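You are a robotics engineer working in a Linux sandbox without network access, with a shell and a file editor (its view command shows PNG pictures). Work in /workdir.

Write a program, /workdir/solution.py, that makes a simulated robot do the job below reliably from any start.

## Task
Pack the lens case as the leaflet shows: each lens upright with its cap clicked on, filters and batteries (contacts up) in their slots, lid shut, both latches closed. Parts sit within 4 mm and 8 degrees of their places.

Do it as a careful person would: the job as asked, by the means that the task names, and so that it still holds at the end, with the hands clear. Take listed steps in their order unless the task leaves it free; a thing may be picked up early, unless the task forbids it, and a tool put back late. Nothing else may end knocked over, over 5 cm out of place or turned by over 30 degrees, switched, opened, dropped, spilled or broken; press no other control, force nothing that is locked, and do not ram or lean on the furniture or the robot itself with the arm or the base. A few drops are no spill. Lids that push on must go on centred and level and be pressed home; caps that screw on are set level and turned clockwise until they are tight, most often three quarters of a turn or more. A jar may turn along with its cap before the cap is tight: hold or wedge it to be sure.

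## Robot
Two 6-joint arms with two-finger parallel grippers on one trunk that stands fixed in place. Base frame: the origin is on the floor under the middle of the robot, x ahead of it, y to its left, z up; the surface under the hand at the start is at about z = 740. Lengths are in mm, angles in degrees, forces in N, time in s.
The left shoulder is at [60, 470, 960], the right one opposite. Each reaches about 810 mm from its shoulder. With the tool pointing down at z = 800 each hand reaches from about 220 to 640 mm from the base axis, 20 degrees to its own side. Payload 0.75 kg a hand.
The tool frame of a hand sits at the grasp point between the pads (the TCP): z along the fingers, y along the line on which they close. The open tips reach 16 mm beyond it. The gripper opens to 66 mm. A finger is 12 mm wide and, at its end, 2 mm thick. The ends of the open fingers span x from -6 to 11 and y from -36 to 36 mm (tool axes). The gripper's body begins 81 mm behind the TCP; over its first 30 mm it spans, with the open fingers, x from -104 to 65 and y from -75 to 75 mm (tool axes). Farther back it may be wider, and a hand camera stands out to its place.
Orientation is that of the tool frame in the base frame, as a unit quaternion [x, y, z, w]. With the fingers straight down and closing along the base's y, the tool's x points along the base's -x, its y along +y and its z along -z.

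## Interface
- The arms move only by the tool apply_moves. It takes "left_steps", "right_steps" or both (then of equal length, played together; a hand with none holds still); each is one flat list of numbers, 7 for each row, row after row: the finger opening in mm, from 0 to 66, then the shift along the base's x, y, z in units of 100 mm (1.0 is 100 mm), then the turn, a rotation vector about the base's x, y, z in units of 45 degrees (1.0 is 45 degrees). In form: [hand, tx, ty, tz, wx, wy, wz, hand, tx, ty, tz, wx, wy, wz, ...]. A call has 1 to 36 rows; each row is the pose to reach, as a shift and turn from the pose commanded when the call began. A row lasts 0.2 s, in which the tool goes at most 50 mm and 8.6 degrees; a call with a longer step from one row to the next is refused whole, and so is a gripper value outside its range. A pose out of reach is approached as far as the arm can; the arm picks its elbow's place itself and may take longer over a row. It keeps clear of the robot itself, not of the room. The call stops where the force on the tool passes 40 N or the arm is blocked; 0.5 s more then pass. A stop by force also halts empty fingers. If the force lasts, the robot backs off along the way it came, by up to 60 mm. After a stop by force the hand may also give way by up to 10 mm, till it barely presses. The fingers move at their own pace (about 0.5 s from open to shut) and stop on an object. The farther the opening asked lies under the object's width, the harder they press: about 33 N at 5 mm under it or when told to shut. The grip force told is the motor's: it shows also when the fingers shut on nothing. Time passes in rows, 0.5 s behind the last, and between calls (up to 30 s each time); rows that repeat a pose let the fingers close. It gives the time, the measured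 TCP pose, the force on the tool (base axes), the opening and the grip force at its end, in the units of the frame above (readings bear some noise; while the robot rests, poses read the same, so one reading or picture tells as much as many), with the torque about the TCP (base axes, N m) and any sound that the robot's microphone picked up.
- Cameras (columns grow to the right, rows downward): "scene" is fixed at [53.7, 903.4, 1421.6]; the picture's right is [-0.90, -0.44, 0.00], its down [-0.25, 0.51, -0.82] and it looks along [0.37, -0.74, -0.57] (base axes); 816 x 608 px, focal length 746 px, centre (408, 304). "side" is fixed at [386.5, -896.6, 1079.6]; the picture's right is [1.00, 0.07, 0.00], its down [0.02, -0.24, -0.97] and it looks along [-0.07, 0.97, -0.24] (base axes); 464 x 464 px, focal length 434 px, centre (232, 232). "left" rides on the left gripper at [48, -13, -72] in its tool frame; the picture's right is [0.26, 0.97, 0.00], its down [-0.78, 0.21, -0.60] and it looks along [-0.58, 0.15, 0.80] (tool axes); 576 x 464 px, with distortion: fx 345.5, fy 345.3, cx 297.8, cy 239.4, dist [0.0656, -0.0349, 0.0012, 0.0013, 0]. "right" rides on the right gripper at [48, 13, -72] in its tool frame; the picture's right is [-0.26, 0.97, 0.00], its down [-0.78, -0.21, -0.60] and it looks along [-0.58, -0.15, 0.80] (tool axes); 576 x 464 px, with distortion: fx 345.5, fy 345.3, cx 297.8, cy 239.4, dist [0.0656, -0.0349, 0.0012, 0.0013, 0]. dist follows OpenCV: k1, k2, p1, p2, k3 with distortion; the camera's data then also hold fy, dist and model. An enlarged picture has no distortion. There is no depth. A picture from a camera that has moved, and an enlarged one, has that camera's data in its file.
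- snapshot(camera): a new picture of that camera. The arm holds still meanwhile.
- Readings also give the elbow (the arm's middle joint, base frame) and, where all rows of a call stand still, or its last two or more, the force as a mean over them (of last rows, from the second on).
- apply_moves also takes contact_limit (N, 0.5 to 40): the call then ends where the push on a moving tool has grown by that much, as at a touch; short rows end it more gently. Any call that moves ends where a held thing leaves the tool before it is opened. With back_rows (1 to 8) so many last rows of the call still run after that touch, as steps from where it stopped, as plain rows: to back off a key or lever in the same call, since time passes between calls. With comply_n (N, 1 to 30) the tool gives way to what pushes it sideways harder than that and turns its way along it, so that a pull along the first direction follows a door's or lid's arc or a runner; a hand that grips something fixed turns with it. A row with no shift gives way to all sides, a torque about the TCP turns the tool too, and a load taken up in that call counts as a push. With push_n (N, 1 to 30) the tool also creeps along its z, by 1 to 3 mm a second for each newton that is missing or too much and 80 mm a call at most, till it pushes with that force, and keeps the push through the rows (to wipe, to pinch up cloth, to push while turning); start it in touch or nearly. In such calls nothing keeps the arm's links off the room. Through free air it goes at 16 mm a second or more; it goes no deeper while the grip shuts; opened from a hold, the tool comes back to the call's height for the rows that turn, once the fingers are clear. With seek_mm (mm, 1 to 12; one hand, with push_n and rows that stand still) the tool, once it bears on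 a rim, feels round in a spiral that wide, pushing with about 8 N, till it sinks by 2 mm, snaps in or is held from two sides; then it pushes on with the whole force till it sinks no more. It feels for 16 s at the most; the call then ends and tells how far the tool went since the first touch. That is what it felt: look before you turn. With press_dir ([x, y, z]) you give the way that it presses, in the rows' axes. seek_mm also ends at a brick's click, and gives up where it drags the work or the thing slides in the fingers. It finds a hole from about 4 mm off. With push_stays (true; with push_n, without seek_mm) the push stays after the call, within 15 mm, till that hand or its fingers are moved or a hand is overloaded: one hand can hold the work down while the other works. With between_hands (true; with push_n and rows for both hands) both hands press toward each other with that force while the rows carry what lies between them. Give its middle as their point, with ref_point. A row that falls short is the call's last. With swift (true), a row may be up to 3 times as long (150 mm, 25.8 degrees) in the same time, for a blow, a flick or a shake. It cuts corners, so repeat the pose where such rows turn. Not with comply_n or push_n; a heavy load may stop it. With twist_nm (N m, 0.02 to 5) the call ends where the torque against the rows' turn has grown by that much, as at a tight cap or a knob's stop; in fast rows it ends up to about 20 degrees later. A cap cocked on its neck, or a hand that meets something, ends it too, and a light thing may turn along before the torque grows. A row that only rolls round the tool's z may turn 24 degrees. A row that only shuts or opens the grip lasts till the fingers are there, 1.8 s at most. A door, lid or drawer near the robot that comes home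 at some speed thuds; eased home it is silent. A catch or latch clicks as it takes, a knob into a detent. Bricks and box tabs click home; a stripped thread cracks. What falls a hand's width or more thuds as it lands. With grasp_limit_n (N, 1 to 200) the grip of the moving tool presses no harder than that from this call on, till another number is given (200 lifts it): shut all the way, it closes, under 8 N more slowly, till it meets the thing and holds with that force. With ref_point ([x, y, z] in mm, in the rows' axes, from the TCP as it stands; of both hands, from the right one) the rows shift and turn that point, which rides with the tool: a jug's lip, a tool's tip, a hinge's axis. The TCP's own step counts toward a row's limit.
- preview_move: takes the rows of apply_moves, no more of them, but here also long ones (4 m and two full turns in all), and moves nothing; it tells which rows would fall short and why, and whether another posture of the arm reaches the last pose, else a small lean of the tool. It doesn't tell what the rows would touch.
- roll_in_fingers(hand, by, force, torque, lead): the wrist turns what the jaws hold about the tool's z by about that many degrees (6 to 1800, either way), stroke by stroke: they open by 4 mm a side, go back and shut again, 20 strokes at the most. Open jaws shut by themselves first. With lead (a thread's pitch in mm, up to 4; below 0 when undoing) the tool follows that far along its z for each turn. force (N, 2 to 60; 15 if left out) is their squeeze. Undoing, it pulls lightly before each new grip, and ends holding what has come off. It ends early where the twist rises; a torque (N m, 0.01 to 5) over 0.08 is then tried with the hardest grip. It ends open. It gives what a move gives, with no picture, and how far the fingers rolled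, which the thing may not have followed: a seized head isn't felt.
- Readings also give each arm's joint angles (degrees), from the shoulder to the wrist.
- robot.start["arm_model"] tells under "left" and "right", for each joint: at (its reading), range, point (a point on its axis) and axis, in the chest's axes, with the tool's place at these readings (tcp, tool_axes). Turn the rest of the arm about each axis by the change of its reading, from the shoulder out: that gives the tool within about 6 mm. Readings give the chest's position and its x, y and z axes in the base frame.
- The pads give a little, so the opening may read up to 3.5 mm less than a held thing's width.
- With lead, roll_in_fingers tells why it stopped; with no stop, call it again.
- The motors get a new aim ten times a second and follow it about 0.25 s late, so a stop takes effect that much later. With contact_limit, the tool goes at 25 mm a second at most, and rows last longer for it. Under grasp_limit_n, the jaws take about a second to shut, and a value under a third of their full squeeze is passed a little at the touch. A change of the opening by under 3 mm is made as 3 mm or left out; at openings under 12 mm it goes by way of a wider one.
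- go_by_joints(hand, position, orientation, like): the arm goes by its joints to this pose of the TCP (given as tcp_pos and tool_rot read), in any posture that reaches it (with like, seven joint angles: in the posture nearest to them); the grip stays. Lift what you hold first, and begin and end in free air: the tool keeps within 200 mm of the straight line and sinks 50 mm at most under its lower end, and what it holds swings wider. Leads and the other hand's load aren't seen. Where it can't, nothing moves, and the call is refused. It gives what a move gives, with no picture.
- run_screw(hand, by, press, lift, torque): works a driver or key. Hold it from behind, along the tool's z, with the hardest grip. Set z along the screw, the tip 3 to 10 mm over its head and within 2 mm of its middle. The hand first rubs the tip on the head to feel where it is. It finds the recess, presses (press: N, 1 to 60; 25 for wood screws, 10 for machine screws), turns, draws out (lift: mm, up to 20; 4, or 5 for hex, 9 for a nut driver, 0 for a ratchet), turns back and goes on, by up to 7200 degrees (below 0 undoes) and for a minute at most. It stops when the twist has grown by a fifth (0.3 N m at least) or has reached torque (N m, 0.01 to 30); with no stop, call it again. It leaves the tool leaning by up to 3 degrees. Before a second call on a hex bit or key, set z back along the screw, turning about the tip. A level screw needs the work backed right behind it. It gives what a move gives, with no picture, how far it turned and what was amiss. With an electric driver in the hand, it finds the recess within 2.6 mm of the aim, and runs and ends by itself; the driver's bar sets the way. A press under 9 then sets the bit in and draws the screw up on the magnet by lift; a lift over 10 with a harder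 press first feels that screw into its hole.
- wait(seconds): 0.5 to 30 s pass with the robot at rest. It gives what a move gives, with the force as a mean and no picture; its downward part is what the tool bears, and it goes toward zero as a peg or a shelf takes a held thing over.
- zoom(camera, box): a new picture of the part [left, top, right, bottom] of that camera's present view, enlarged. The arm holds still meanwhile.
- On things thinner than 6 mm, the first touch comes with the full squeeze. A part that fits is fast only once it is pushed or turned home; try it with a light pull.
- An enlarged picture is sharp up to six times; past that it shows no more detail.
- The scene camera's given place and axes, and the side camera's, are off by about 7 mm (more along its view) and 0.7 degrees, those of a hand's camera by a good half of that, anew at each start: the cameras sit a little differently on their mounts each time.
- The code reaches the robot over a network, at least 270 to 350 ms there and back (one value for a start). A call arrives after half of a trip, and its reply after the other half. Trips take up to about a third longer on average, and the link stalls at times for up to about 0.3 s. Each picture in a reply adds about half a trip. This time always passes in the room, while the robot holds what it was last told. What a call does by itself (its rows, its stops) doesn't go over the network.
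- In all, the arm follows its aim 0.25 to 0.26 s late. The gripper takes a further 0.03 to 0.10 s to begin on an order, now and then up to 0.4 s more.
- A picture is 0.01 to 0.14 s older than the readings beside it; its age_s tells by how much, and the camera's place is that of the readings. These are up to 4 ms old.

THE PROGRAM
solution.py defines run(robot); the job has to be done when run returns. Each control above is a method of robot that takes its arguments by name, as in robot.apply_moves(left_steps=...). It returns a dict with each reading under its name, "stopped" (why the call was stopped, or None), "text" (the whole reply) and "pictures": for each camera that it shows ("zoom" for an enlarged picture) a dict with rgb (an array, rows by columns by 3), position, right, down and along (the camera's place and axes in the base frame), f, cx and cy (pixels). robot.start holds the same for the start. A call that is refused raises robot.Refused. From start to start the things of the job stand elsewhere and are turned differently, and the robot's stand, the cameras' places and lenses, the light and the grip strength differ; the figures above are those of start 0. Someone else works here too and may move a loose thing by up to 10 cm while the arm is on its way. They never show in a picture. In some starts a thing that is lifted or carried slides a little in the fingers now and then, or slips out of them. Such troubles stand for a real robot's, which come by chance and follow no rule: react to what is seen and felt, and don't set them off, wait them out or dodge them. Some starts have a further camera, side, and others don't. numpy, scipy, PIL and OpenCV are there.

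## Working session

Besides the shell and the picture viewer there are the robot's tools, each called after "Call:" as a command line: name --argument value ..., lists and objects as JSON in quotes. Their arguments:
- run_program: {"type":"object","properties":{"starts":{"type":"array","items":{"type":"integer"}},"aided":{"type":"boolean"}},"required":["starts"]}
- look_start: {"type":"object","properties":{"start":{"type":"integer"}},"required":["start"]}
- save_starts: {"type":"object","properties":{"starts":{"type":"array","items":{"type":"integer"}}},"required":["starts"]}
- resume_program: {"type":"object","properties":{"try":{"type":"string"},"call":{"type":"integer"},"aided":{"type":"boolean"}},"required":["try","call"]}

Start 0 reads:
time_s: 0.0
left_tcp_pos: [345.6, 70.7, 1011.1]
left_tool_rot: [0.003, 1.0, 0.01, -0.007]
left_force: [1.1, 0.7, 0.4]
left_moment: [-0.03, -0.03, -0.01]
left_grip_width: 65.9
left_gripper_force: 0.1
left_joint angles: [54.4, 28.7, 0.0, 58.2, 0.0, 94.5, 54.1]
left_elbow: [174.0, 310.1, 1194.9]
right_tcp_pos: [299.1, -189.4, 1080.7]
right_tool_rot: [-0.003, 1.0, -0.008, -0.006]
right_force: [0.2, -0.3, 0.2]
right_moment: [0.0, -0.01, 0.0]
right_grip_width: 65.9
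right_gripper_force: 0.0
right_joint angles: [49.6, 2.6, 0.0, 82.9, 0.0, 95.6, 49.3]
right_elbow: [108.1, -414.0, 1256.8]
chest position: [-0.0, 0.1, 959.9]
chest axes: [[1.0, 0.0, 0.0], [0.0, 1.0, 0.0], [0.0, 0.0, 1.0]]
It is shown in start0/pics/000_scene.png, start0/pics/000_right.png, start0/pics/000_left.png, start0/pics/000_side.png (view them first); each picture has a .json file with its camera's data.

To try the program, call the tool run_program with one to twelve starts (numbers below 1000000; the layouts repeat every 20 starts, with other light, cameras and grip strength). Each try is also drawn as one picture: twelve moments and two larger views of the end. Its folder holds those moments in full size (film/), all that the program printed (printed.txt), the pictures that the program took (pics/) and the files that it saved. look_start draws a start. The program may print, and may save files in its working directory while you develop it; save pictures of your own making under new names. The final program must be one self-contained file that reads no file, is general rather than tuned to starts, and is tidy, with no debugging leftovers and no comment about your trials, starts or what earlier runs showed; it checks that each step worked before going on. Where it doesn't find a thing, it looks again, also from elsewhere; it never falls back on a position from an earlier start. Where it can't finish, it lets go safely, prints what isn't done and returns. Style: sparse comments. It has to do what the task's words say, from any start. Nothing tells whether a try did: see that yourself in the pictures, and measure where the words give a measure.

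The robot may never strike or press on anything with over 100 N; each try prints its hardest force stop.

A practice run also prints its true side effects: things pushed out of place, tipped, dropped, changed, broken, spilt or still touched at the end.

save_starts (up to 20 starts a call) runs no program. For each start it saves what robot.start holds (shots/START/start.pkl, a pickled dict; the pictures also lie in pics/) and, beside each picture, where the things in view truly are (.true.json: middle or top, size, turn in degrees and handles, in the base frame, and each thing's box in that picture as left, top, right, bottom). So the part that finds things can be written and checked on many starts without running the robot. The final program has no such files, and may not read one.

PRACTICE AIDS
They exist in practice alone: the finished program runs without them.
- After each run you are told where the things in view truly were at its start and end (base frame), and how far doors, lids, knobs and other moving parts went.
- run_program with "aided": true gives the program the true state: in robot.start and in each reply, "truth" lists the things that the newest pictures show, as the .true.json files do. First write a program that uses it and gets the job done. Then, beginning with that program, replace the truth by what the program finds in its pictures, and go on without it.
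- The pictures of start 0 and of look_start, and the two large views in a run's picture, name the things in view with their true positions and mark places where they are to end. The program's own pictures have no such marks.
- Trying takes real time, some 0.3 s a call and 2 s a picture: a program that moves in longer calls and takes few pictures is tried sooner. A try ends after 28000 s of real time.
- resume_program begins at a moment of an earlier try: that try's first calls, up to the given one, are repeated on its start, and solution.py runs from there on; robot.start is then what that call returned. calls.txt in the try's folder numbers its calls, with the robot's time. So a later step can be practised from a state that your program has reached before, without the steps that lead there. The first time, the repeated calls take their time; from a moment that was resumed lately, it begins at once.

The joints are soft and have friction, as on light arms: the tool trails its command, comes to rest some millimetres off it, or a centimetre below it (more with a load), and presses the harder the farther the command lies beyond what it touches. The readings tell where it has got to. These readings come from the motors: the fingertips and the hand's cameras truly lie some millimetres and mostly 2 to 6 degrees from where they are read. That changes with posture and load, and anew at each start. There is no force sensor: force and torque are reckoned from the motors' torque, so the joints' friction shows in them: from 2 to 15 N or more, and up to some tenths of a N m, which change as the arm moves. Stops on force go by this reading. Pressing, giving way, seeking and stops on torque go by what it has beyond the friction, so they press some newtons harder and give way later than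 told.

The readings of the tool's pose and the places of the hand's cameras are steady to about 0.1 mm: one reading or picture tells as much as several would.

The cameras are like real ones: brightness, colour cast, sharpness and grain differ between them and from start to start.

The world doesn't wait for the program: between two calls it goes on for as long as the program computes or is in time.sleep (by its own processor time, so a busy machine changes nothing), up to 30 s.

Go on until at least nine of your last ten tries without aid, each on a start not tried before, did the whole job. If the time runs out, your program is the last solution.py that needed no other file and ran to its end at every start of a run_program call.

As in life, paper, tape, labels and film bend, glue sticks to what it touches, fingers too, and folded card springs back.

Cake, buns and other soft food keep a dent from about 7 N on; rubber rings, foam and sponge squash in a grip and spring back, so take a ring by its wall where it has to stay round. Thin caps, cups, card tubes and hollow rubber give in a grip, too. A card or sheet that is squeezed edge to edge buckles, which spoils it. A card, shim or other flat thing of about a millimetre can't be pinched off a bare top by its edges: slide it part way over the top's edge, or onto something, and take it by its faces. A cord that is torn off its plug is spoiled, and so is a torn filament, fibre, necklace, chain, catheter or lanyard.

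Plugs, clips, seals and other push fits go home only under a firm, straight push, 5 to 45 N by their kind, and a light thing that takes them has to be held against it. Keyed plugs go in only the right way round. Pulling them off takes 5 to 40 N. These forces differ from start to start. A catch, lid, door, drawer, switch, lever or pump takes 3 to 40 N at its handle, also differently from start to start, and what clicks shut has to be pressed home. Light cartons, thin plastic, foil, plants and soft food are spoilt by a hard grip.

```bash
cd /workdir; ls -laR . | head -60; cat start0/pics/*.json; nproc; free -g; python3 -V; pip list 2>/dev/null
```

```text
.:
total 16
drwxr-xr-x  4 agent agent 4096 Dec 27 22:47 .
drwxr-xr-x 22 root  root  4096 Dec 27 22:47 ..
drwxr-xr-x  2 agent agent 4096 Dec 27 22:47 pics
drwxr-xr-x  3 agent agent 4096 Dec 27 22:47 start0

./pics:
total 8
drwxr-xr-x 2 agent agent 4096 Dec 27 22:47 .
drwxr-xr-x 4 agent agent 4096 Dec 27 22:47 ..

./start0:
total 12
drwxr-xr-x 3 agent agent 4096 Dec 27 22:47 .
drwxr-xr-x 4 agent agent 4096 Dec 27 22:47 ..
drwxr-xr-x 2 agent agent 4096 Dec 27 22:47 pics

./start0/pics:
total 1888
drwxr-xr-x 2 agent agent   4096 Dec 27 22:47 .
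drwxr-xr-x 3 agent agent   4096 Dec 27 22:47 ..
-rw-r--r-- 1 agent agent    269 Jan  1  1970 000_left.json
-rw-r--r-- 1 agent agent 411755 Jan  1  1970 000_left.png
-rw-r--r-- 1 agent agent    277 Jan  1  1970 000_right.json
-rw-r--r-- 1 agent agent 377114 Jan  1  1970 000_right.png
-rw-r--r-- 1 agent agent    195 Jan  1  1970 000_scene.json
-rw-r--r-- 1 agent agent 798196 Jan  1  1970 000_scene.png
-rw-r--r-- 1 agent agent    196 Jan  1  1970 000_side.json
-rw-r--r-- 1 agent agent 314511 Jan  1  1970 000_side.png
{"position": [299.1, 56.8, 1082.9], "right": [-0.2507, 0.9677, 0.024], "down": [0.785, 0.1888, 0.59], "along": [0.5664, 0.1667, -0.8071], "f": 345.5, "cx": 297.8, "cy": 239.4, "fy": 345.3, "dist": [0.0656, -0.0349, 0.0012, 0.0013, 0], "model": "radial", "age_s": 0.117}{"position": [251.7, -174.6, 1153.3], "right": [0.2518, 0.9676, -0.0163], "down": [0.7843, -0.1942, 0.5891], "along": [0.5669, -0.1612, -0.8078], "f": 345.5, "cx": 297.8, "cy": 239.4, "fy": 345.3, "dist": [0.0656, -0.0349, 0.0012, 0.0013, 0], "model": "radial", "age_s": 0.104}{"position": [53.7, 903.4, 1421.6], "right": [-0.896, -0.4441, 0.0], "down": [-0.2522, 0.5087, -0.8232], "along": [0.3656, -0.7376, -0.5678], "f": 745.8, "cx": 408.0, "cy": 304.0, "age_s": 0.113}{"position": [386.5, -896.6, 1079.6], "right": [0.9974, 0.0727, 0.0], "down": [0.0178, -0.2436, -0.9697], "along": [-0.0705, 0.9671, -0.2442], "f": 433.5, "cx": 232.0, "cy": 232.0, "age_s": 0.119}2
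               total        used        free      shared  buff/cache   available
Mem:               3           0           3           0           0           3
Swap:              0           0           0
Python 3.13.15
```

View /workdir/start0/pics/000_scene.png

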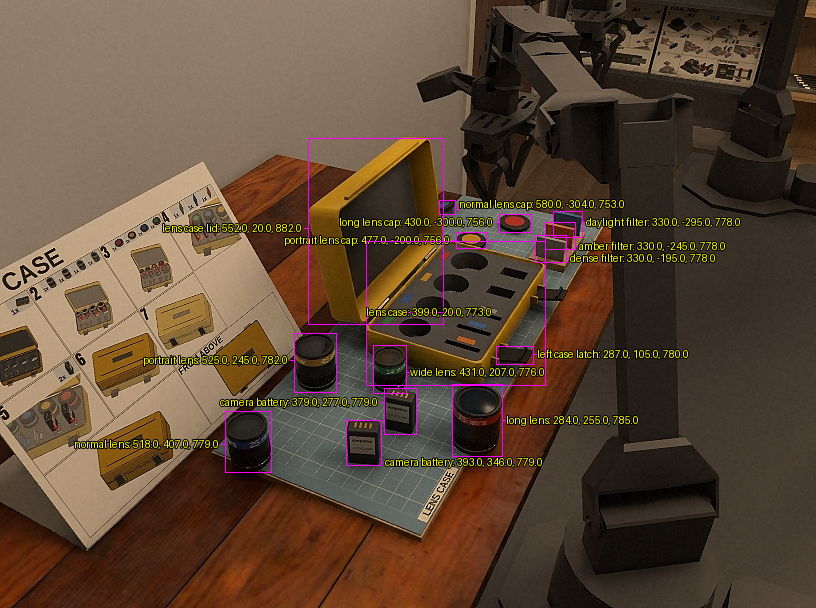

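View /workdir/start0/pics/000_right.png

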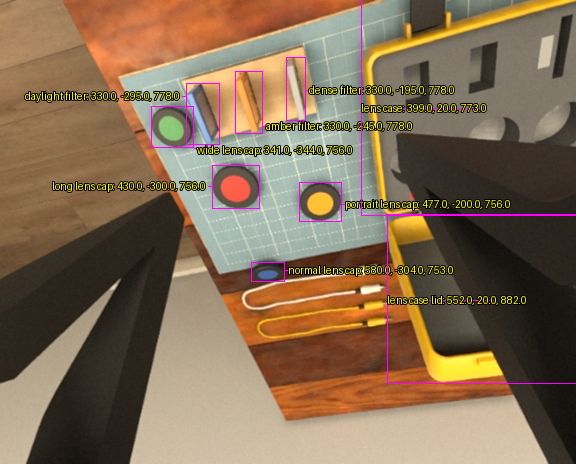

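View /workdir/start0/pics/000_left.png

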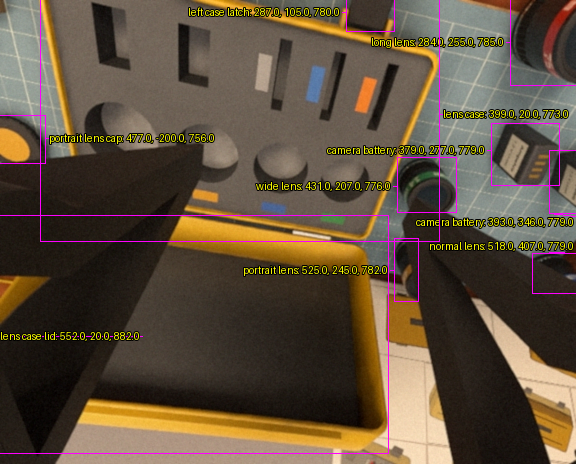

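View /workdir/start0/pics/000_side.png

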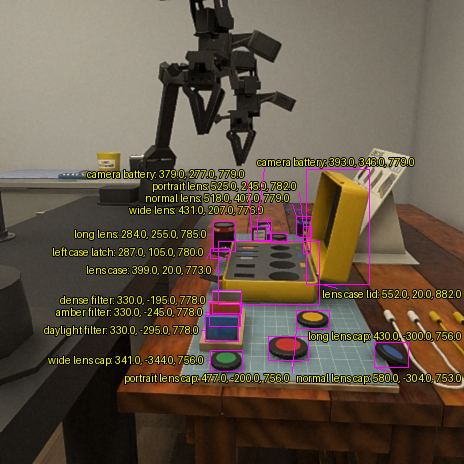

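Call:
save_starts --starts '[0,1,2,3,4,5,6,7,8,9,10,11,12,13,14,15,16,17,18,19]'

```text
shots/0: start.pkl, pics/000_scene.true.json, pics/000_right.true.json, pics/000_left.true.json, pics/000_side.true.json
shots/1: start.pkl, pics/000_scene.true.json, pics/000_right.true.json, pics/000_left.true.json, pics/000_side.true.json
shots/2: start.pkl, pics/000_scene.true.json, pics/000_right.true.json, pics/000_left.true.json, pics/000_side.true.json
shots/3: start.pkl, pics/000_scene.true.json, pics/000_right.true.json, pics/000_left.true.json, pics/000_side.true.json
shots/4: start.pkl, pics/000_scene.true.json, pics/000_right.true.json, pics/000_left.true.json, pics/000_side.true.json
shots/5: start.pkl, pics/000_scene.true.json, pics/000_right.true.json, pics/000_left.true.json, pics/000_side.true.json
shots/6: start.pkl, pics/000_scene.true.json, pics/000_right.true.json, pics/000_left.true.json, pics/000_side.true.json
shots/7: start.pkl, pics/000_scene.true.json, pics/000_right.true.json, pics/000_left.true.json, pics/000_side.true.json
shots/8: start.pkl, pics/000_scene.true.json, pics/000_right.true.json, pics/000_left.true.json, pics/000_side.true.json
shots/9: start.pkl, pics/000_scene.true.json, pics/000_right.true.json, pics/000_left.true.json, pics/000_side.true.json
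shots/10: start.pkl, pics/000_scene.true.json, pics/000_right.true.json, pics/000_left.true.json, pics/000_side.true.json
shots/11: start.pkl, pics/000_scene.true.json, pics/000_right.true.json, pics/000_left.true.json, pics/000_side.true.json
shots/12: start.pkl, pics/000_scene.true.json, pics/000_right.true.json, pics/000_left.true.json, pics/000_side.true.json
shots/13: start.pkl, pics/000_scene.true.json, pics/000_right.true.json, pics/000_left.true.json, pics/000_side.true.json
shots/14: start.pkl, pics/000_scene.true.json, pics/000_right.true.json, pics/000_left.true.json, pics/000_side.true.json
shots/15: start.pkl, pics/000_scene.true.json, pics/000_right.true.json, pics/000_left.true.json, pics/000_side.true.json
shots/16: start.pkl, pics/000_scene.true.json, pics/000_right.true.json, pics/000_left.true.json, pics/000_side.true.json
shots/17: start.pkl, pics/000_scene.true.json, pics/000_right.true.json, pics/000_left.true.json, pics/000_side.true.json
shots/18: start.pkl, pics/000_scene.true.json, pics/000_right.true.json, pics/000_left.true.json, pics/000_side.true.json
shots/19: start.pkl, pics/000_scene.true.json, pics/000_right.true.json, pics/000_left.true.json, pics/000_side.true.json
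```

```bash
cd /workdir; ls -la shots/0 shots/0/pics; cat shots/0/pics/000_scene.true.json; echo; python3 -c "
import pickle,pprint
d=pickle.load(open('shots/0/start.pkl','rb'))
for k,v in d.items():
    if k=='pictures':
        for c,p in v.items(): print(c,{a:(b if a!='rgb' else b.shape) for a,b in p.items()})
    else: print(k); pprint.pprint(v,width=200)
"; python3 -c "import cv2,scipy,numpy,PIL;print(cv2.__version__,scipy.__version__,numpy.__version__,PIL.__version__)"; python3 -c "import matplotlib"; which gcc g++ cc
```

```text
shots/0:
total 3668
drwxr-xr-x  3 agent agent    4096 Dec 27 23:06 .
drwxr-xr-x 22 agent agent    4096 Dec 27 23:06 ..
drwxr-xr-x  2 agent agent    4096 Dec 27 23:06 pics
-rw-r--r--  1 agent agent 3743092 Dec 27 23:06 start.pkl

shots/0/pics:
total 1936
drwxr-xr-x 2 agent agent   4096 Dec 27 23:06 .
drwxr-xr-x 3 agent agent   4096 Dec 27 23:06 ..
-rw-r--r-- 1 agent agent    269 Jan  1  1970 000_left.json
-rw-r--r-- 1 agent agent 423350 Jan  1  1970 000_left.png
-rw-r--r-- 1 agent agent   2729 Jan  1  1970 000_left.true.json
-rw-r--r-- 1 agent agent    277 Jan  1  1970 000_right.json
-rw-r--r-- 1 agent agent 383144 Jan  1  1970 000_right.png
-rw-r--r-- 1 agent agent   2705 Jan  1  1970 000_right.true.json
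-rw-r--r-- 1 agent agent    195 Jan  1  1970 000_scene.json
-rw-r--r-- 1 agent agent 816737 Jan  1  1970 000_scene.png
-rw-r--r-- 1 agent agent   2883 Jan  1  1970 000_scene.true.json
-rw-r--r-- 1 agent agent    196 Jan  1  1970 000_side.json
-rw-r--r-- 1 agent agent 307613 Jan  1  1970 000_side.png
-rw-r--r-- 1 agent agent   2912 Jan  1  1970 000_side.true.json
{"time_s": 0.0, "things": [{"name": "wide lens", "centre": [431.0, 207.0, 776.0], "size": [44.0, 44.0, 50.0], "yaw": 0.0, "tilt": 0, "foot_top_z": [751.0, 801.0], "box": [373, 345, 406, 393]}, {"name": "normal lens", "centre": [518.0, 407.0, 779.0], "size": [49.0, 49.0, 56.0], "yaw": 146.0, "tilt": 0, "foot_top_z": [751.0, 807.0], "box": [225, 411, 271, 472]}, {"name": "portrait lens", "centre": [525.0, 245.0, 782.0], "size": [54.0, 54.0, 62.0], "yaw": -90.0, "tilt": 0, "foot_top_z": [751.0, 813.0], "box": [294, 333, 336, 392]}, {"name": "long lens", "centre": [284.0, 255.0, 785.0], "size": [59.0, 59.0, 68.0], "yaw": -52.0, "tilt": 0, "foot_top_z": [751.0, 819.0], "box": [452, 384, 502, 456]}, {"name": "amber filter", "centre": [330.0, -245.0, 778.0], "size": [7.0, 50.0, 50.0], "yaw": -90.0, "tilt": 0, "foot_top_z": [753.0, 803.0], "box": [545, 222, 575, 249]}, {"name": "daylight filter", "centre": [330.0, -295.0, 778.0], "size": [7.0, 50.0, 50.0], "yaw": -90.0, "tilt": 0, "foot_top_z": [753.0, 803.0], "box": [553, 211, 582, 237]}, {"name": "dense filter", "centre": [330.0, -195.0, 778.0], "size": [7.0, 50.0, 50.0], "yaw": -90.0, "tilt": 0, "foot_top_z": [753.0, 803.0], "box": [535, 235, 566, 262]}, {"name": "camera battery", "centre": [379.0, 277.0, 779.0], "size": [21.0, 38.0, 56.0], "yaw": 100.0, "tilt": 0, "foot_top_z": [751.0, 807.0], "box": [384, 388, 416, 434]}, {"name": "camera battery", "centre": [393.0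, 346.0, 779.0], "size": [21.0, 38.0, 56.0], "yaw": 111.0, "tilt": 0, "foot_top_z": [751.0, 807.0], "box": [346, 420, 381, 465]}, {"name": "wide lens cap", "centre": [341.0, -344.0, 756.0], "size": [44.0, 44.0, 11.0], "yaw": 3.0, "tilt": 0, "foot_top_z": [751.0, 762.0]}, {"name": "normal lens cap", "centre": [580.0, -304.0, 753.0], "size": [49.0, 49.0, 11.0], "yaw": -13.0, "tilt": 24, "foot_top_z": [736.0, 770.0], "box": [439, 200, 455, 214]}, {"name": "portrait lens cap", "centre": [477.0, -200.0, 756.0], "size": [54.0, 54.0, 11.0], "yaw": -156.0, "tilt": 0, "foot_top_z": [751.0, 762.0], "box": [456, 232, 486, 248]}, {"name": "long lens cap", "centre": [430.0, -300.0, 756.0], "size": [59.0, 59.0, 11.0], "yaw": -90.0, "tilt": 0, "foot_top_z": [751.0, 762.0], "box": [499, 214, 531, 232]}, {"name": "left case latch", "centre": [287.0, 105.0, 780.0], "handles": [[270.0, 105.0, 784.0]], "moves": "turns", "axis": [0.0, -1.0, 0.0], "pivot": [307.0, 105.0, 774.0], "now": 75.0, "shut_open": [0.0, 75.0], "box": [496, 346, 533, 364]}, {"name": "lens case lid", "centre": [552.0, 20.0, 882.0], "handles": [[535.0, 20.0, 978.0]], "moves": "turns", "axis": [0.0, 1.0, 0.0], "pivot": [497.0, 20.0, 796.0], "now": 100.0, "shut_open": [0.0, 100.0], "box": [308, 138, 443, 324]}, {"name": "lens case", "centre": [399.0, 20.0, 773.0], "size": [290.0, 192.0, 45.0], "yaw": -90.0, "tilt": 0, "foot_top_z": [751.0, 796.0], "box": [366, 241, 545, 385]}]}
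stopped
None
text
('time_s: 0.0\n'
 'left_tcp_pos: [345.6, 70.7, 1011.1]\n'
 'left_tool_rot: [0.003, 1.0, 0.01, -0.007]\n'
 'left_force: [1.1, 0.7, 0.4]\n'
 'left_moment: [-0.03, -0.03, -0.01]\n'
 'left_grip_width: 65.9\n'
 'left_gripper_force: 0.1\n'
 'left_joint angles: [54.4, 28.7, 0.0, 58.2, 0.0, 94.5, 54.1]\n'
 'left_elbow: [174.0, 310.1, 1194.9]\n'
 'right_tcp_pos: [299.1, -189.4, 1080.7]\n'
 'right_tool_rot: [-0.003, 1.0, -0.008, -0.006]\n'
 'right_force: [0.2, -0.3, 0.2]\n'
 'right_moment: [0.0, -0.01, 0.0]\n'
 'right_grip_width: 65.9\n'
 'right_gripper_force: 0.0\n'
 'right_joint angles: [49.6, 2.6, 0.0, 82.9, 0.0, 95.6, 49.3]\n'
 'right_elbow: [108.1, -414.0, 1256.8]\n'
 'chest position: [-0.0, 0.1, 959.9]\n'
 'chest axes: [[1.0, 0.0, 0.0], [0.0, 1.0, 0.0], [0.0, 0.0, 1.0]]')
time_s
0.0
left_tcp_pos
[345.6, 70.7, 1011.1]
left_tool_rot
[0.003, 1.0, 0.01, -0.007]
left_force
[1.1, 0.7, 0.4]
left_moment
[-0.03, -0.03, -0.01]
left_grip_width
65.9
left_gripper_force
0.1
left_joint angles
[54.4, 28.7, 0.0, 58.2, 0.0, 94.5, 54.1]
left_elbow
[174.0, 310.1, 1194.9]
right_tcp_pos
[299.1, -189.4, 1080.7]
right_tool_rot
[-0.003, 1.0, -0.008, -0.006]
right_force
[0.2, -0.3, 0.2]
right_moment
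[0.0, -0.01, 0.0]
right_grip_width
65.9
right_gripper_force
0.0
right_joint angles
[49.6, 2.6, 0.0, 82.9, 0.0, 95.6, 49.3]
right_elbow
[108.1, -414.0, 1256.8]
chest position
[-0.0, 0.1, 959.9]
chest axes
[[1.0, 0.0, 0.0], [0.0, 1.0, 0.0], [0.0, 0.0, 1.0]]
scene {'position': array([  53.7,  903.4, 1421.6]), 'right': array([-0.896 , -0.4441,  0.    ]), 'down': array([-0.2522,  0.5087, -0.8232]), 'along': array([ 0.3656, -0.7376, -0.5678]), 'f': 745.8, 'cx': 408.0, 'cy': 304.0, 'age_s': 0.113, 'rgb': (608, 816, 3)}
right {'position': array([ 251.7, -174.6, 1153.3]), 'right': array([ 0.2518,  0.9676, -0.0163]), 'down': array([ 0.7843, -0.1942,  0.5891]), 'along': array([ 0.5669, -0.1612, -0.8078]), 'f': 345.5, 'cx': 297.8, 'cy': 239.4, 'fy': 345.3, 'dist': array([ 0.0656, -0.0349,  0.0012,  0.0013,  0.    ]), 'model': 'radial', 'age_s': 0.104, 'rgb': (464, 576, 3)}
left {'position': array([ 299.1,   56.8, 1082.9]), 'right': array([-0.2507,  0.9677,  0.024 ]), 'down': array([0.785 , 0.1888, 0.59  ]), 'along': array([ 0.5664,  0.1667, -0.8071]), 'f': 345.5, 'cx': 297.8, 'cy': 239.4, 'fy': 345.3, 'dist': array([ 0.0656, -0.0349,  0.0012,  0.0013,  0.    ]), 'model': 'radial', 'age_s': 0.117, 'rgb': (464, 576, 3)}
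side {'position': array([ 386.5, -896.6, 1079.6]), 'right': array([0.9974, 0.0727, 0.    ]), 'down': array([ 0.0178, -0.2436, -0.9697]), 'along': array([-0.0705,  0.9671, -0.2442]), 'f': 433.5, 'cx': 232.0, 'cy': 232.0, 'age_s': 0.119, 'rgb': (464, 464, 3)}
arm_model
{'left': {'at': [54.42, 28.7, 0.0, 58.21, 0.02, 94.48, 54.07],
          'axis': [[0.0, 0.0, -1.0], [0.8133, 0.5818, 0.0], [0.0, 0.0, 0.0], [0.8133, 0.5818, 0.0], [-0.581, 0.8121, -0.054], [0.8133, 0.5818, -0.0003], [0.0143, -0.0194, 0.9997]],
          'point': [[60.0, 470.0, -48.1], [60.0, 470.0, 0.0], [60.0, 470.0, 0.0], [174.2, 310.4, 234.6], [290.4, 147.9, 245.4], [348.5, 66.7, 250.8], [347.0, 68.8, 146.0]],
          'range': [[-175.0, 175.0], [-104.0, 70.0], [0.0, 0.0], [2.0, 178.0], [-175.0, 175.0], [-105.0, 126.0], [-175.0, 175.0]],
          'slides': [False, False, False, False, False, False, False],
          'tcp': [345.7, 70.6, 51.1],
          'tool_axes': [[-0.9999, 0.0052, 0.0136], [0.0055, 0.9998, 0.0193], [-0.0135, 0.0194, -0.9997]]},
 'right': {'at': [49.58, 2.65, 0.0, 82.87, 0.02, 95.65, 49.28],
           'axis': [[0.0, 0.0, 1.0], [-0.7613, 0.6484, 0.0], [0.0, 0.0, 0.0], [-0.7613, 0.6484, 0.0], [0.6464, 0.759, 0.0782], [-0.7613, 0.6483, 0.0004], [-0.0134, -0.0152, -0.9998]],
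           'point': [[60.0, -470.0, -48.0], [60.0, -470.0, 0.0], [60.0, -470.0, 0.0], [107.5, -414.2, 296.9], [236.8, -262.4, 312.6], [301.5, -186.5, 320.4], [300.1, -188.1, 215.7]],
           'range': [[-175.0, 175.0], [-104.0, 70.0], [0.0, 0.0], [2.0, 178.0], [-175.0, 175.0], [-105.0, 126.0], [-175.0, 175.0]],
           'slides': [False, False, False, False, False, False, False],
           'tcp': [298.9, -189.5, 120.7],
           'tool_axes': [[-0.9999, -0.0044, 0.0127], [-0.0046, 0.9999, -0.0151], [-0.0126, -0.0152, -0.9998]]}}
4.12.0 1.16.1 2.3.5 12.3.0Traceback (most recent call last):
  File "<string>", line 1, in <module>
    import matplotlib
ModuleNotFoundError: No module named 'matplotlib'
which: no gcc in (/usr/local/sbin:/usr/local/bin:/usr/sbin:/usr/bin:/sbin:/bin)
which: no g++ in (/usr/local/sbin:/usr/local/bin:/usr/sbin:/usr/bin:/sbin:/bin)
which: no cc in (/usr/local/sbin:/usr/local/bin:/usr/sbin:/usr/bin:/sbin:/bin)
```

```bash
cd /workdir; mkdir -p tools tmp; cat > tools/layouts.py <<'E'
import pickle,json,glob,numpy as np
for s in range(20):
    d=pickle.load(open(f'shots/{s}/start.pkl','rb'))
    T={}
    for f in glob.glob(f'shots/{s}/pics/*.true.json'):
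        for t in json.load(open(f))['things']:
            T[(t['name'],tuple(t['centre']))]=t
    print('==',s,list(d['pictures']),d['left_tcp_pos'],d['right_tcp_pos'],d['chest position'], d['pictures']['scene']['position'], d['pictures']['scene']['rgb'].shape,d['pictures']['left']['rgb'].shape,d['arm_model']['left']['point'][1])
    for k in sorted(T):
        t=T[k]
        if 'size' in t: print('   ',t['name'],[int(x) for x in t['centre']],[int(x) for x in t['size']],t['yaw'],t['tilt'])
        else: print('   ',t['name'],t['centre'],t['pivot'],t['axis'],t['now'])
E
python3 tools/layouts.py | head -130
```

```text
== 0 ['scene', 'right', 'left', 'side'] [345.6, 70.7, 1011.1] [299.1, -189.4, 1080.7] [-0.0, 0.1, 959.9] [  53.7  903.4 1421.6] (608, 816, 3) (464, 576, 3) [60.0, 470.0, 0.0]
    amber filter [330, -245, 778] [7, 50, 50] -90.0 0
    camera battery [379, 277, 779] [21, 38, 56] 100.0 0
    camera battery [393, 346, 779] [21, 38, 56] 111.0 0
    daylight filter [330, -295, 778] [7, 50, 50] -90.0 0
    dense filter [330, -195, 778] [7, 50, 50] -90.0 0
    left case latch [287.0, 105.0, 780.0] [307.0, 105.0, 774.0] [0.0, -1.0, 0.0] 75.0
    lens case [399, 20, 773] [290, 192, 45] -90.0 0
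    lens case lid [552.0, 20.0, 882.0] [497.0, 20.0, 796.0] [0.0, 1.0, 0.0] 100.0
    long lens [284, 255, 785] [59, 59, 68] -52.0 0
    long lens cap [430, -300, 756] [59, 59, 11] -90.0 0
    normal lens [518, 407, 779] [49, 49, 56] 146.0 0
    normal lens cap [580, -304, 753] [49, 49, 11] -13.0 24
    portrait lens [525, 245, 782] [54, 54, 62] -90.0 0
    portrait lens cap [477, -200, 756] [54, 54, 11] -156.0 0
    wide lens [431, 207, 776] [44, 44, 50] 0.0 0
    wide lens cap [341, -344, 756] [44, 44, 11] 3.0 0
== 1 ['scene', 'right', 'left', 'side'] [344.2, 79.0, 972.3] [374.0, -184.0, 1003.9] [0.1, 0.0, 960.1] [ 865.9 -254.3 1766.1] (608, 816, 3) (464, 576, 3) [60.0, 470.0, 0.0]
    amber filter [330, -245, 778] [7, 50, 50] -90.0 0
    camera battery [302, 378, 779] [21, 38, 56] 167.0 0
    camera battery [316, 294, 779] [21, 38, 56] -25.0 0
    daylight filter [330, -295, 778] [7, 50, 50] -90.0 0
    dense filter [330, -195, 778] [7, 50, 50] -90.0 0
    left case latch [287.0, 105.0, 780.0] [307.0, 105.0, 774.0] [0.0, -1.0, 0.0] 75.0
    lens case [399, 20, 773] [290, 192, 45] -90.0 0
    lens case lid [552.0, 20.0, 882.0] [497.0, 20.0, 796.0] [0.0, 1.0, 0.0] 100.0
    long lens [437, 335, 785] [59, 59, 68] 149.0 0
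    long lens cap [477, -267, 756] [59, 59, 11] 97.0 0
    normal lens [541, 480, 764] [49, 49, 56] -6.0 90
    normal lens cap [411, -182, 756] [49, 49, 11] 37.0 0
    portrait lens [557, 290, 782] [54, 54, 62] 94.0 0
    portrait lens cap [539, -163, 756] [54, 54, 11] -177.0 0
    wide lens [426, 212, 776] [44, 44, 50] 165.0 0
    wide lens cap [430, -378, 756] [44, 44, 11] 90.0 0
== 2 ['scene', 'right', 'left', 'side'] [342.9, 81.2, 972.3] [353.2, -222.2, 1010.1] [0.0, 0.1, 959.9] [ 320.3  945.8 1468.8] (608, 816, 3) (464, 576, 3) [60.0, 470.0, 0.0]
    amber filter [330, -245, 778] [7, 50, 50] -90.0 0
    camera battery [331, 317, 779] [21, 38, 56] -132.0 0
    camera battery [502, 371, 779] [21, 38, 56] 161.0 0
    daylight filter [330, -295, 778] [7, 50, 50] -90.0 0
    dense filter [330, -195, 778] [7, 50, 50] -90.0 0
    left case latch [287.0, 105.0, 780.0] [307.0, 105.0, 774.0] [0.0, -1.0, 0.0] 75.0
    lens case [399, 20, 773] [290, 192, 45] -90.0 0
    lens case lid [552.0, 20.0, 882.0] [497.0, 20.0, 796.0] [0.0, 1.0, 0.0] 100.0
    long lens [425, 345, 785] [59, 59, 68] -90.0 0
    long lens cap [444, -327, 756] [59, 59, 11] -147.0 0
    normal lens [313, 399, 779] [49, 49, 56] -170.0 0
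    normal lens cap [407, -189, 756] [49, 49, 11] -75.0 0
    portrait lens [416, 224, 782] [54, 54, 62] -16.0 0
    portrait lens cap [573, -190, 756] [54, 54, 11] 158.0 31
    wide lens [293, 234, 776] [44, 44, 50] 47.0 0
    wide lens cap [544, -366, 756] [44, 44, 11] 66.0 0
== 3 ['scene', 'right', 'left', 'side'] [271.8, 101.6, 1065.4] [312.3, -165.5, 1088.2] [-0.1, 0.1, 960.1] [-184.3  755.7 1427.2] (608, 816, 3) (464, 576, 3) [60.0, 470.0, 0.0]
    amber filter [330, -245, 778] [7, 50, 50] -90.0 0
    camera battery [293, 380, 779] [21, 38, 56] 167.0 0
    camera battery [373, 259, 779] [21, 38, 56] 0.0 0
    daylight filter [330, -295, 778] [7, 50, 50] -90.0 0
    dense filter [330, -195, 778] [7, 50, 50] -90.0 0
    left case latch [287.0, 105.0, 780.0] [307.0, 105.0, 774.0] [0.0, -1.0, 0.0] 75.0
    lens case [399, 20, 773] [290, 192, 45] -90.0 0
    long lens [442, 393, 785] [59, 59, 68] -23.0 0
    long lens cap [504, -300, 756] [59, 59, 11] 5.0 0
    normal lens [528, 388, 779] [49, 49, 56] 26.0 0
    normal lens cap [442, -175, 756] [49, 49, 11] 34.0 0
    portrait lens [504, 213, 782] [54, 54, 62] 6.0 0
    portrait lens cap [525, -205, 756] [54, 54, 11] -90.0 0
    right case latch [287.0, -65.0, 780.0] [307.0, -65.0, 774.0] [0.0, -1.0, 0.0] 75.0
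    wide lens [425, 245, 776] [44, 44, 50] -90.0 0
    wide lens cap [347, -372, 756] [44, 44, 11] -110.0 0
== 4 ['scene', 'right', 'left', 'side'] [260.4, 127.7, 1072.3] [312.9, -164.2, 1071.8] [-0.1, -0.0, 959.8] [  70.1  857.1 1514. ] (608, 816, 3) (464, 576, 3) [60.0, 470.0, 0.0]
    amber filter [330, -245, 778] [7, 50, 50] -90.0 0
    camera battery [237, 270, 750] [21, 38, 56] 16.0 90
    camera battery [506, 297, 779] [21, 38, 56] 93.0 0
    daylight filter [330, -295, 778] [7, 50, 50] -90.0 0
    dense filter [330, -195, 778] [7, 50, 50] -90.0 0
    left case latch [287.0, 105.0, 780.0] [307.0, 105.0, 774.0] [0.0, -1.0, 0.0] 75.0
    lens case [399, 20, 773] [290, 192, 45] -90.0 0
    long lens [425, 345, 785] [59, 59, 68] -90.0 0
    long lens cap [420, -351, 756] [59, 59, 11] 104.0 0
    normal lens [308, 412, 779] [49, 49, 56] 48.0 0
    normal lens cap [531, -366, 756] [49, 49, 11] 162.0 0
    portrait lens [525, 245, 782] [54, 54, 62] -90.0 0
    portrait lens cap [558, -202, 756] [54, 54, 11] -113.0 0
    right case latch [287.0, -65.0, 780.0] [307.0, -65.0, 774.0] [0.0, -1.0, 0.0] 75.0
    wide lens [559, 367, 776] [44, 44, 50] 44.0 0
    wide lens cap [525, -300, 756] [44, 44, 11] -90.0 0
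== 5 ['scene', 'right', 'left', 'side'] [337.9, 102.2, 1008.2] [318.1, -153.5, 1059.8] [-0.1, 0.0, 959.9] [ 154.5  850.1 1553.3] (608, 816, 3) (464, 576, 3) [60.0, 470.0, 0.0]
    amber filter [330, -245, 778] [7, 50, 50] -90.0 0
    camera battery [297, 269, 779] [21, 38, 56] 70.0 0
    camera battery [300, 373, 779] [21, 38, 56] -141.0 0
    daylight filter [330, -295, 778] [7, 50, 50] -90.0 0
    dense filter [330, -195, 778] [7, 50, 50] -90.0 0
    left case latch [287.0, 105.0, 780.0] [307.0, 105.0, 774.0] [0.0, -1.0, 0.0] 75.0
    lens case [399, 20, 773] [290, 192, 45] -90.0 0
    lens case lid [552.0, 20.0, 882.0] [497.0, 20.0, 796.0] [0.0, 1.0, 0.0] 100.0
    long lens [419, 329, 785] [59, 59, 68] -105.0 0
    long lens cap [477, -305, 756] [59, 59, 11] -11.0 0
    normal lens [501, 473, 764] [49, 49, 56] 1.0 89
    normal lens cap [445, -169, 756] [49, 49, 11] 98.0 0
    portrait lens [545, 272, 782] [54, 54, 62] -101.0 0
    portrait lens cap [577, -313, 754] [54, 54, 11] -158.0 25
    wide lens [552, 341, 776] [44, 44, 50] 175.0 0
    wide lens cap [339, -348, 756] [44, 44, 11] 69.0 0
== 6 ['scene', 'right', 'left', 'side'] [262.7, 123.6, 1080.4] [337.5, -101.2, 972.6] [-0.1, 0.0, 959.9] [ 157.1  843.9 1610.9] (608, 816, 3) (464, 576, 3) [60.0, 470.0, 0.0]
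    amber filter [330, -195, 778] [7, 50, 50] -90.0 0
    camera battery [228, 363, 759] [21, 38, 56] -110.0 90
    camera battery [313, 430, 779] [21, 38, 56] -92.0 0
    daylight filter [330, -245, 778] [7, 50, 50] -90.0 0
    dense filter [330, -145, 778] [7, 50, 50] -90.0 0
    lens case [399, 70, 773] [290, 192, 45] -90.0 0
    lens case lid [552.0, 70.0, 882.0] [497.0, 70.0, 796.0] [0.0, 1.0, 0.0] 100.0
    long lens [495, 436, 785] [59, 59, 68] 82.0 0
    long lens cap [422, -257, 756] [59, 59, 11] -166.0 0
    normal lens [452, 289, 779] [49, 49, 56] -108.0 0
    normal lens cap [322, -317, 756] [49, 49, 11] 40.0 0
    portrait lens [555, 313, 782] [54, 54, 62] 100.0 0
    portrait lens cap [488, -136, 756] [54, 54, 11] -18.0 0
    right case latch [287.0, -15.0, 780.0] [307.0, -15.0, 774.0] [0.0, -1.0, 0.0] 75.0
    wide lens [367, 296, 776] [44, 44, 50] -112.0 0
    wide lens cap [555, -220, 756] [44, 44, 11] 73.0 0
== 7 ['scene', 'right', 'left', 'side'] [361.1, 210.1, 1037.9] [271.4, -98.3, 1060.7] [-0.0, 0.2, 960.0] [  40.4  960.4 1440.4] (608, 816, 3) (464, 576, 3) [60.0, 470.0, 0.0]
    amber filter [380, -195, 778] [7, 50, 50] -90.0 0
    camera battery [349, 361, 779] [21, 38, 56] 159.0 0
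    camera battery [411, 390, 779] [21, 38, 56] -18.0 0
    daylight filter [380, -245, 778] [7, 50, 50] -90.0 0
    dense filter [380, -145, 778] [7, 50, 50] -90.0 0
    left case latch [337.0, 155.0, 780.0] [357.0, 155.0, 774.0] [0.0, -1.0, 0.0] 75.0
    lens case [449, 70, 773] [290, 192, 45] -90.0 0
    long lens [516, 384, 785] [59, 59, 68] 12.0 0
    long lens cap [491, -271, 756] [59, 59, 11] 144.0 0
    normal lens [431, 527, 764] [49, 49, 56] 2.0 89
```

```bash
cd /workdir; cat > tools/mont.py <<'E'
import sys,cv2,numpy as np
def mont(ims,cols,w,out=None,labels=None):
    tiles=[]
    for i,im in enumerate(ims):
        if isinstance(im,str): im=cv2.imread(im)
        h=int(round(im.shape[0]*w/im.shape[1]))
        t=cv2.resize(im,(w,h),interpolation=cv2.INTER_AREA if w<im.shape[1] else cv2.INTER_CUBIC)
        if labels: cv2.putText(t,str(labels[i]),(3,14),0,0.45,(0,255,255),1,cv2.LINE_AA)
        tiles.append(t)
    H=max(t.shape[0] for t in tiles)
    rows=(len(tiles)+cols-1)//cols
    M=np.zeros((rows*H,cols*w,3),np.uint8)
    for i,t in enumerate(tiles): M[(i//cols)*H:(i//cols)*H+t.shape[0],(i%cols)*w:(i%cols+1)*w]=t
    if out: cv2.imwrite(out,M)
    return M
if __name__=='__main__':
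    out,cols,w=sys.argv[1],int(sys.argv[2]),int(sys.argv[3])
    mont(sys.argv[4:],cols,w,out,[f[-24:-4] for f in sys.argv[4:]])
E
python3 tools/mont.py tmp/m.png 3 600 shots/{1,2,3,4,5,6,7,8,9}/pics/000_scene.png
```

```text
(no output)
```

View /workdir/tmp/m.png

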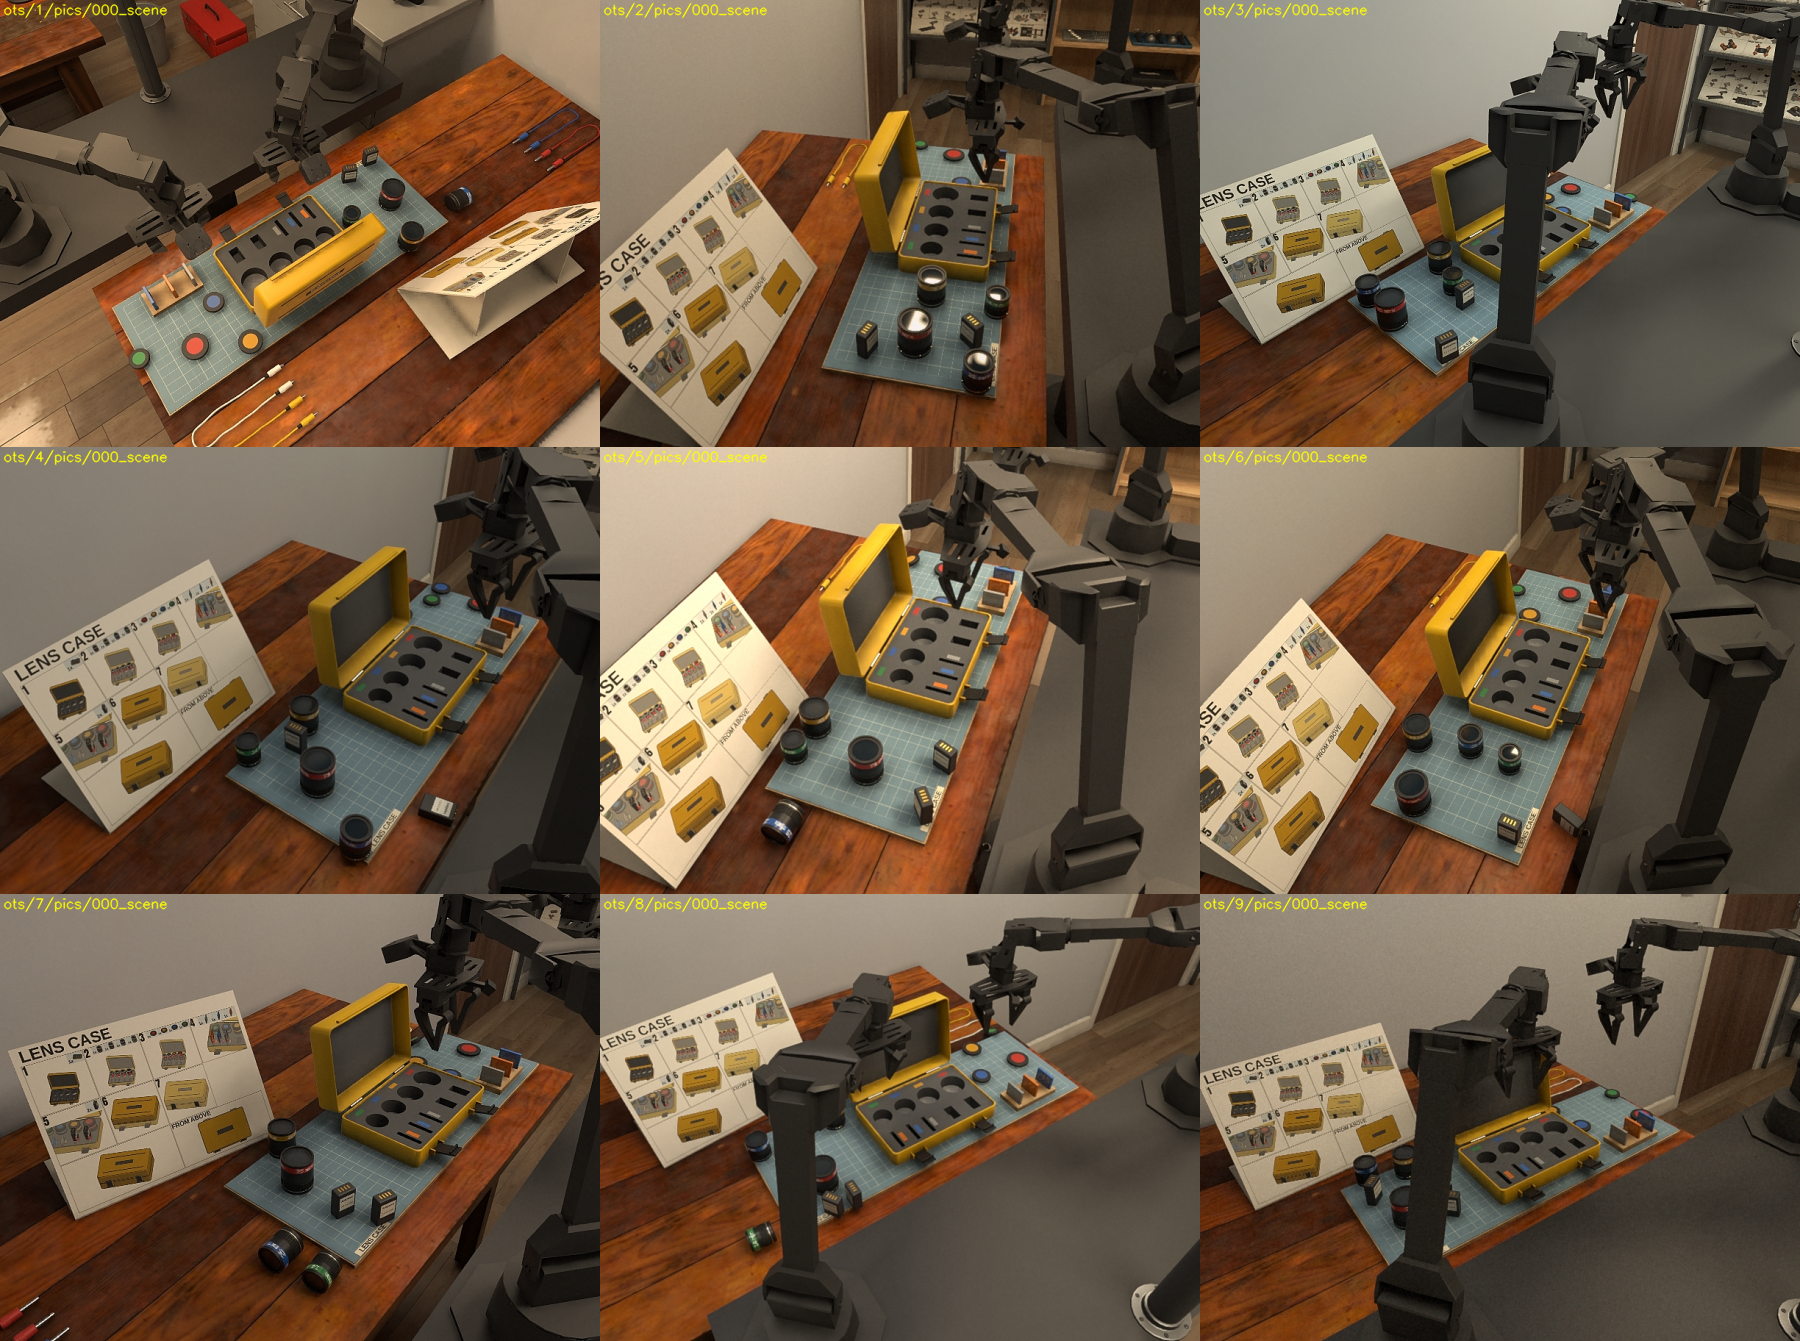

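```bash
cd /workdir; cat > tools/layouts2.py <<'E'
import pickle,json,glob,numpy as np
for s in range(20):
    d=pickle.load(open(f'shots/{s}/start.pkl','rb'))
    T={}
    for f in glob.glob(f'shots/{s}/pics/*.true.json'):
        for t in json.load(open(f))['things']:
            T[(t['name'],tuple(t['centre']))]=t
    case=[t for t in T.values() if t['name']=='lens case'][0]
    print('==',s,''.join(c[0:2] for c in d['pictures']),'case',case['centre'],case['yaw'],'sc',d['pictures']['scene']['position'], d['pictures']['scene']['f'],d['pictures']['left']['f'],d['arm_model']['left']['point'][1])
    o=[]
    for k in sorted(T):
        t=T[k]
        if 'size' in t and t['name']!='lens case':
            n=t['name'].replace('camera battery','B').replace(' lens cap','C').replace(' lens','L').replace(' filter','F').replace('portrait','p').replace('normal','n').replace('wide','w').replace('long','l').replace('amber','a').replace('daylight','b').replace('dense','g')
            o.append(f"{n}({t['centre'][0]:.0f},{t['centre'][1]:.0f}"+(f",z{t['centre'][2]:.0f} y{t['yaw']:.0f} T{t['tilt']})" if t['tilt'] else (f" y{t['yaw']:.0f})" if n=='B' else ')')))
    print('   ',' '.join(o))
E
python3 tools/layouts2.py; python3 tools/mont.py tmp/m.png 4 480 shots/{10,11,12,13,14,15,16,17,18,19}/pics/000_scene.png
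```

```text
== 0 scrilesi case [399.0, 20.0, 773.0] -90.0 sc [  53.7  903.4 1421.6] 745.8 345.5 [60.0, 470.0, 0.0]
    aF(330,-245) B(379,277 y100) B(393,346 y111) bF(330,-295) gF(330,-195) lL(284,255) lC(430,-300) nL(518,407) nC(580,-304,z753 y-13 T24) pL(525,245) pC(477,-200) wL(431,207) wC(341,-344)
== 1 scrilesi case [399.0, 20.0, 773.0] -90.0 sc [ 865.9 -254.3 1766.1] 630.3 345.5 [60.0, 470.0, 0.0]
    aF(330,-245) B(302,378 y167) B(316,294 y-25) bF(330,-295) gF(330,-195) lL(437,335) lC(477,-267) nL(541,480,z764 y-6 T90) nC(411,-182) pL(557,290) pC(539,-163) wL(426,212) wC(430,-378)
== 2 scrilesi case [399.0, 20.0, 773.0] -90.0 sc [ 320.3  945.8 1468.8] 721.8 345.5 [60.0, 470.0, 0.0]
    aF(330,-245) B(331,317 y-132) B(502,371 y161) bF(330,-295) gF(330,-195) lL(425,345) lC(444,-327) nL(313,399) nC(407,-189) pL(416,224) pC(573,-190,z756 y158 T31) wL(293,234) wC(544,-366)
== 3 scrilesi case [399.0, 20.0, 773.0] -90.0 sc [-184.3  755.7 1427.2] 643.8 345.5 [60.0, 470.0, 0.0]
    aF(330,-245) B(293,380 y167) B(373,259 y0) bF(330,-295) gF(330,-195) lL(442,393) lC(504,-300) nL(528,388) nC(442,-175) pL(504,213) pC(525,-205) wL(425,245) wC(347,-372)
== 4 scrilesi case [399.0, 20.0, 773.0] -90.0 sc [  70.1  857.1 1514. ] 754.1 345.5 [60.0, 470.0, 0.0]
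    aF(330,-245) B(237,270,z750 y16 T90) B(506,297 y93) bF(330,-295) gF(330,-195) lL(425,345) lC(420,-351) nL(308,412) nC(531,-366) pL(525,245) pC(558,-202) wL(559,367) wC(525,-300)
== 5 scrilesi case [399.0, 20.0, 773.0] -90.0 sc [ 154.5  850.1 1553.3] 767.3 345.5 [60.0, 470.0, 0.0]
    aF(330,-245) B(297,269 y70) B(300,373 y-141) bF(330,-295) gF(330,-195) lL(419,329) lC(477,-305) nL(501,473,z764 y1 T89) nC(445,-169) pL(545,272) pC(577,-313,z754 y-158 T25) wL(552,341) wC(339,-348)
== 6 scrilesi case [399.0, 70.0, 773.0] -90.0 sc [ 157.1  843.9 1610.9] 710.7 345.5 [60.0, 470.0, 0.0]
    aF(330,-195) B(228,363,z759 y-110 T90) B(313,430 y-92) bF(330,-245) gF(330,-145) lL(495,436) lC(422,-257) nL(452,289) nC(322,-317) pL(555,313) pC(488,-136) wL(367,296) wC(555,-220)
== 7 scrilesi case [449.0, 70.0, 773.0] -90.0 sc [  40.4  960.4 1440.4] 757.3 345.5 [60.0, 470.0, 0.0]
    aF(380,-195) B(349,361 y159) B(411,390 y-18) bF(380,-245) gF(380,-145) lL(516,384) lC(491,-271) nL(431,527,z764 y2 T89) nC(469,-128) pL(600,328) pC(562,-131) wL(357,518,z762 y3 T89) wC(624,-228,z755 y136 T38)Traceback (most recent call last):
  File "/workdir/tools/layouts2.py", line 8, in <module>
    case=[t for t in T.values() if t['name']=='lens case'][0]
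         ~~~~~~~~~~~~~~~~~~~~~~~~~~~~~~~~~~~~~~~~~~~~~~~~~^^^
IndexError: list index out of range
```

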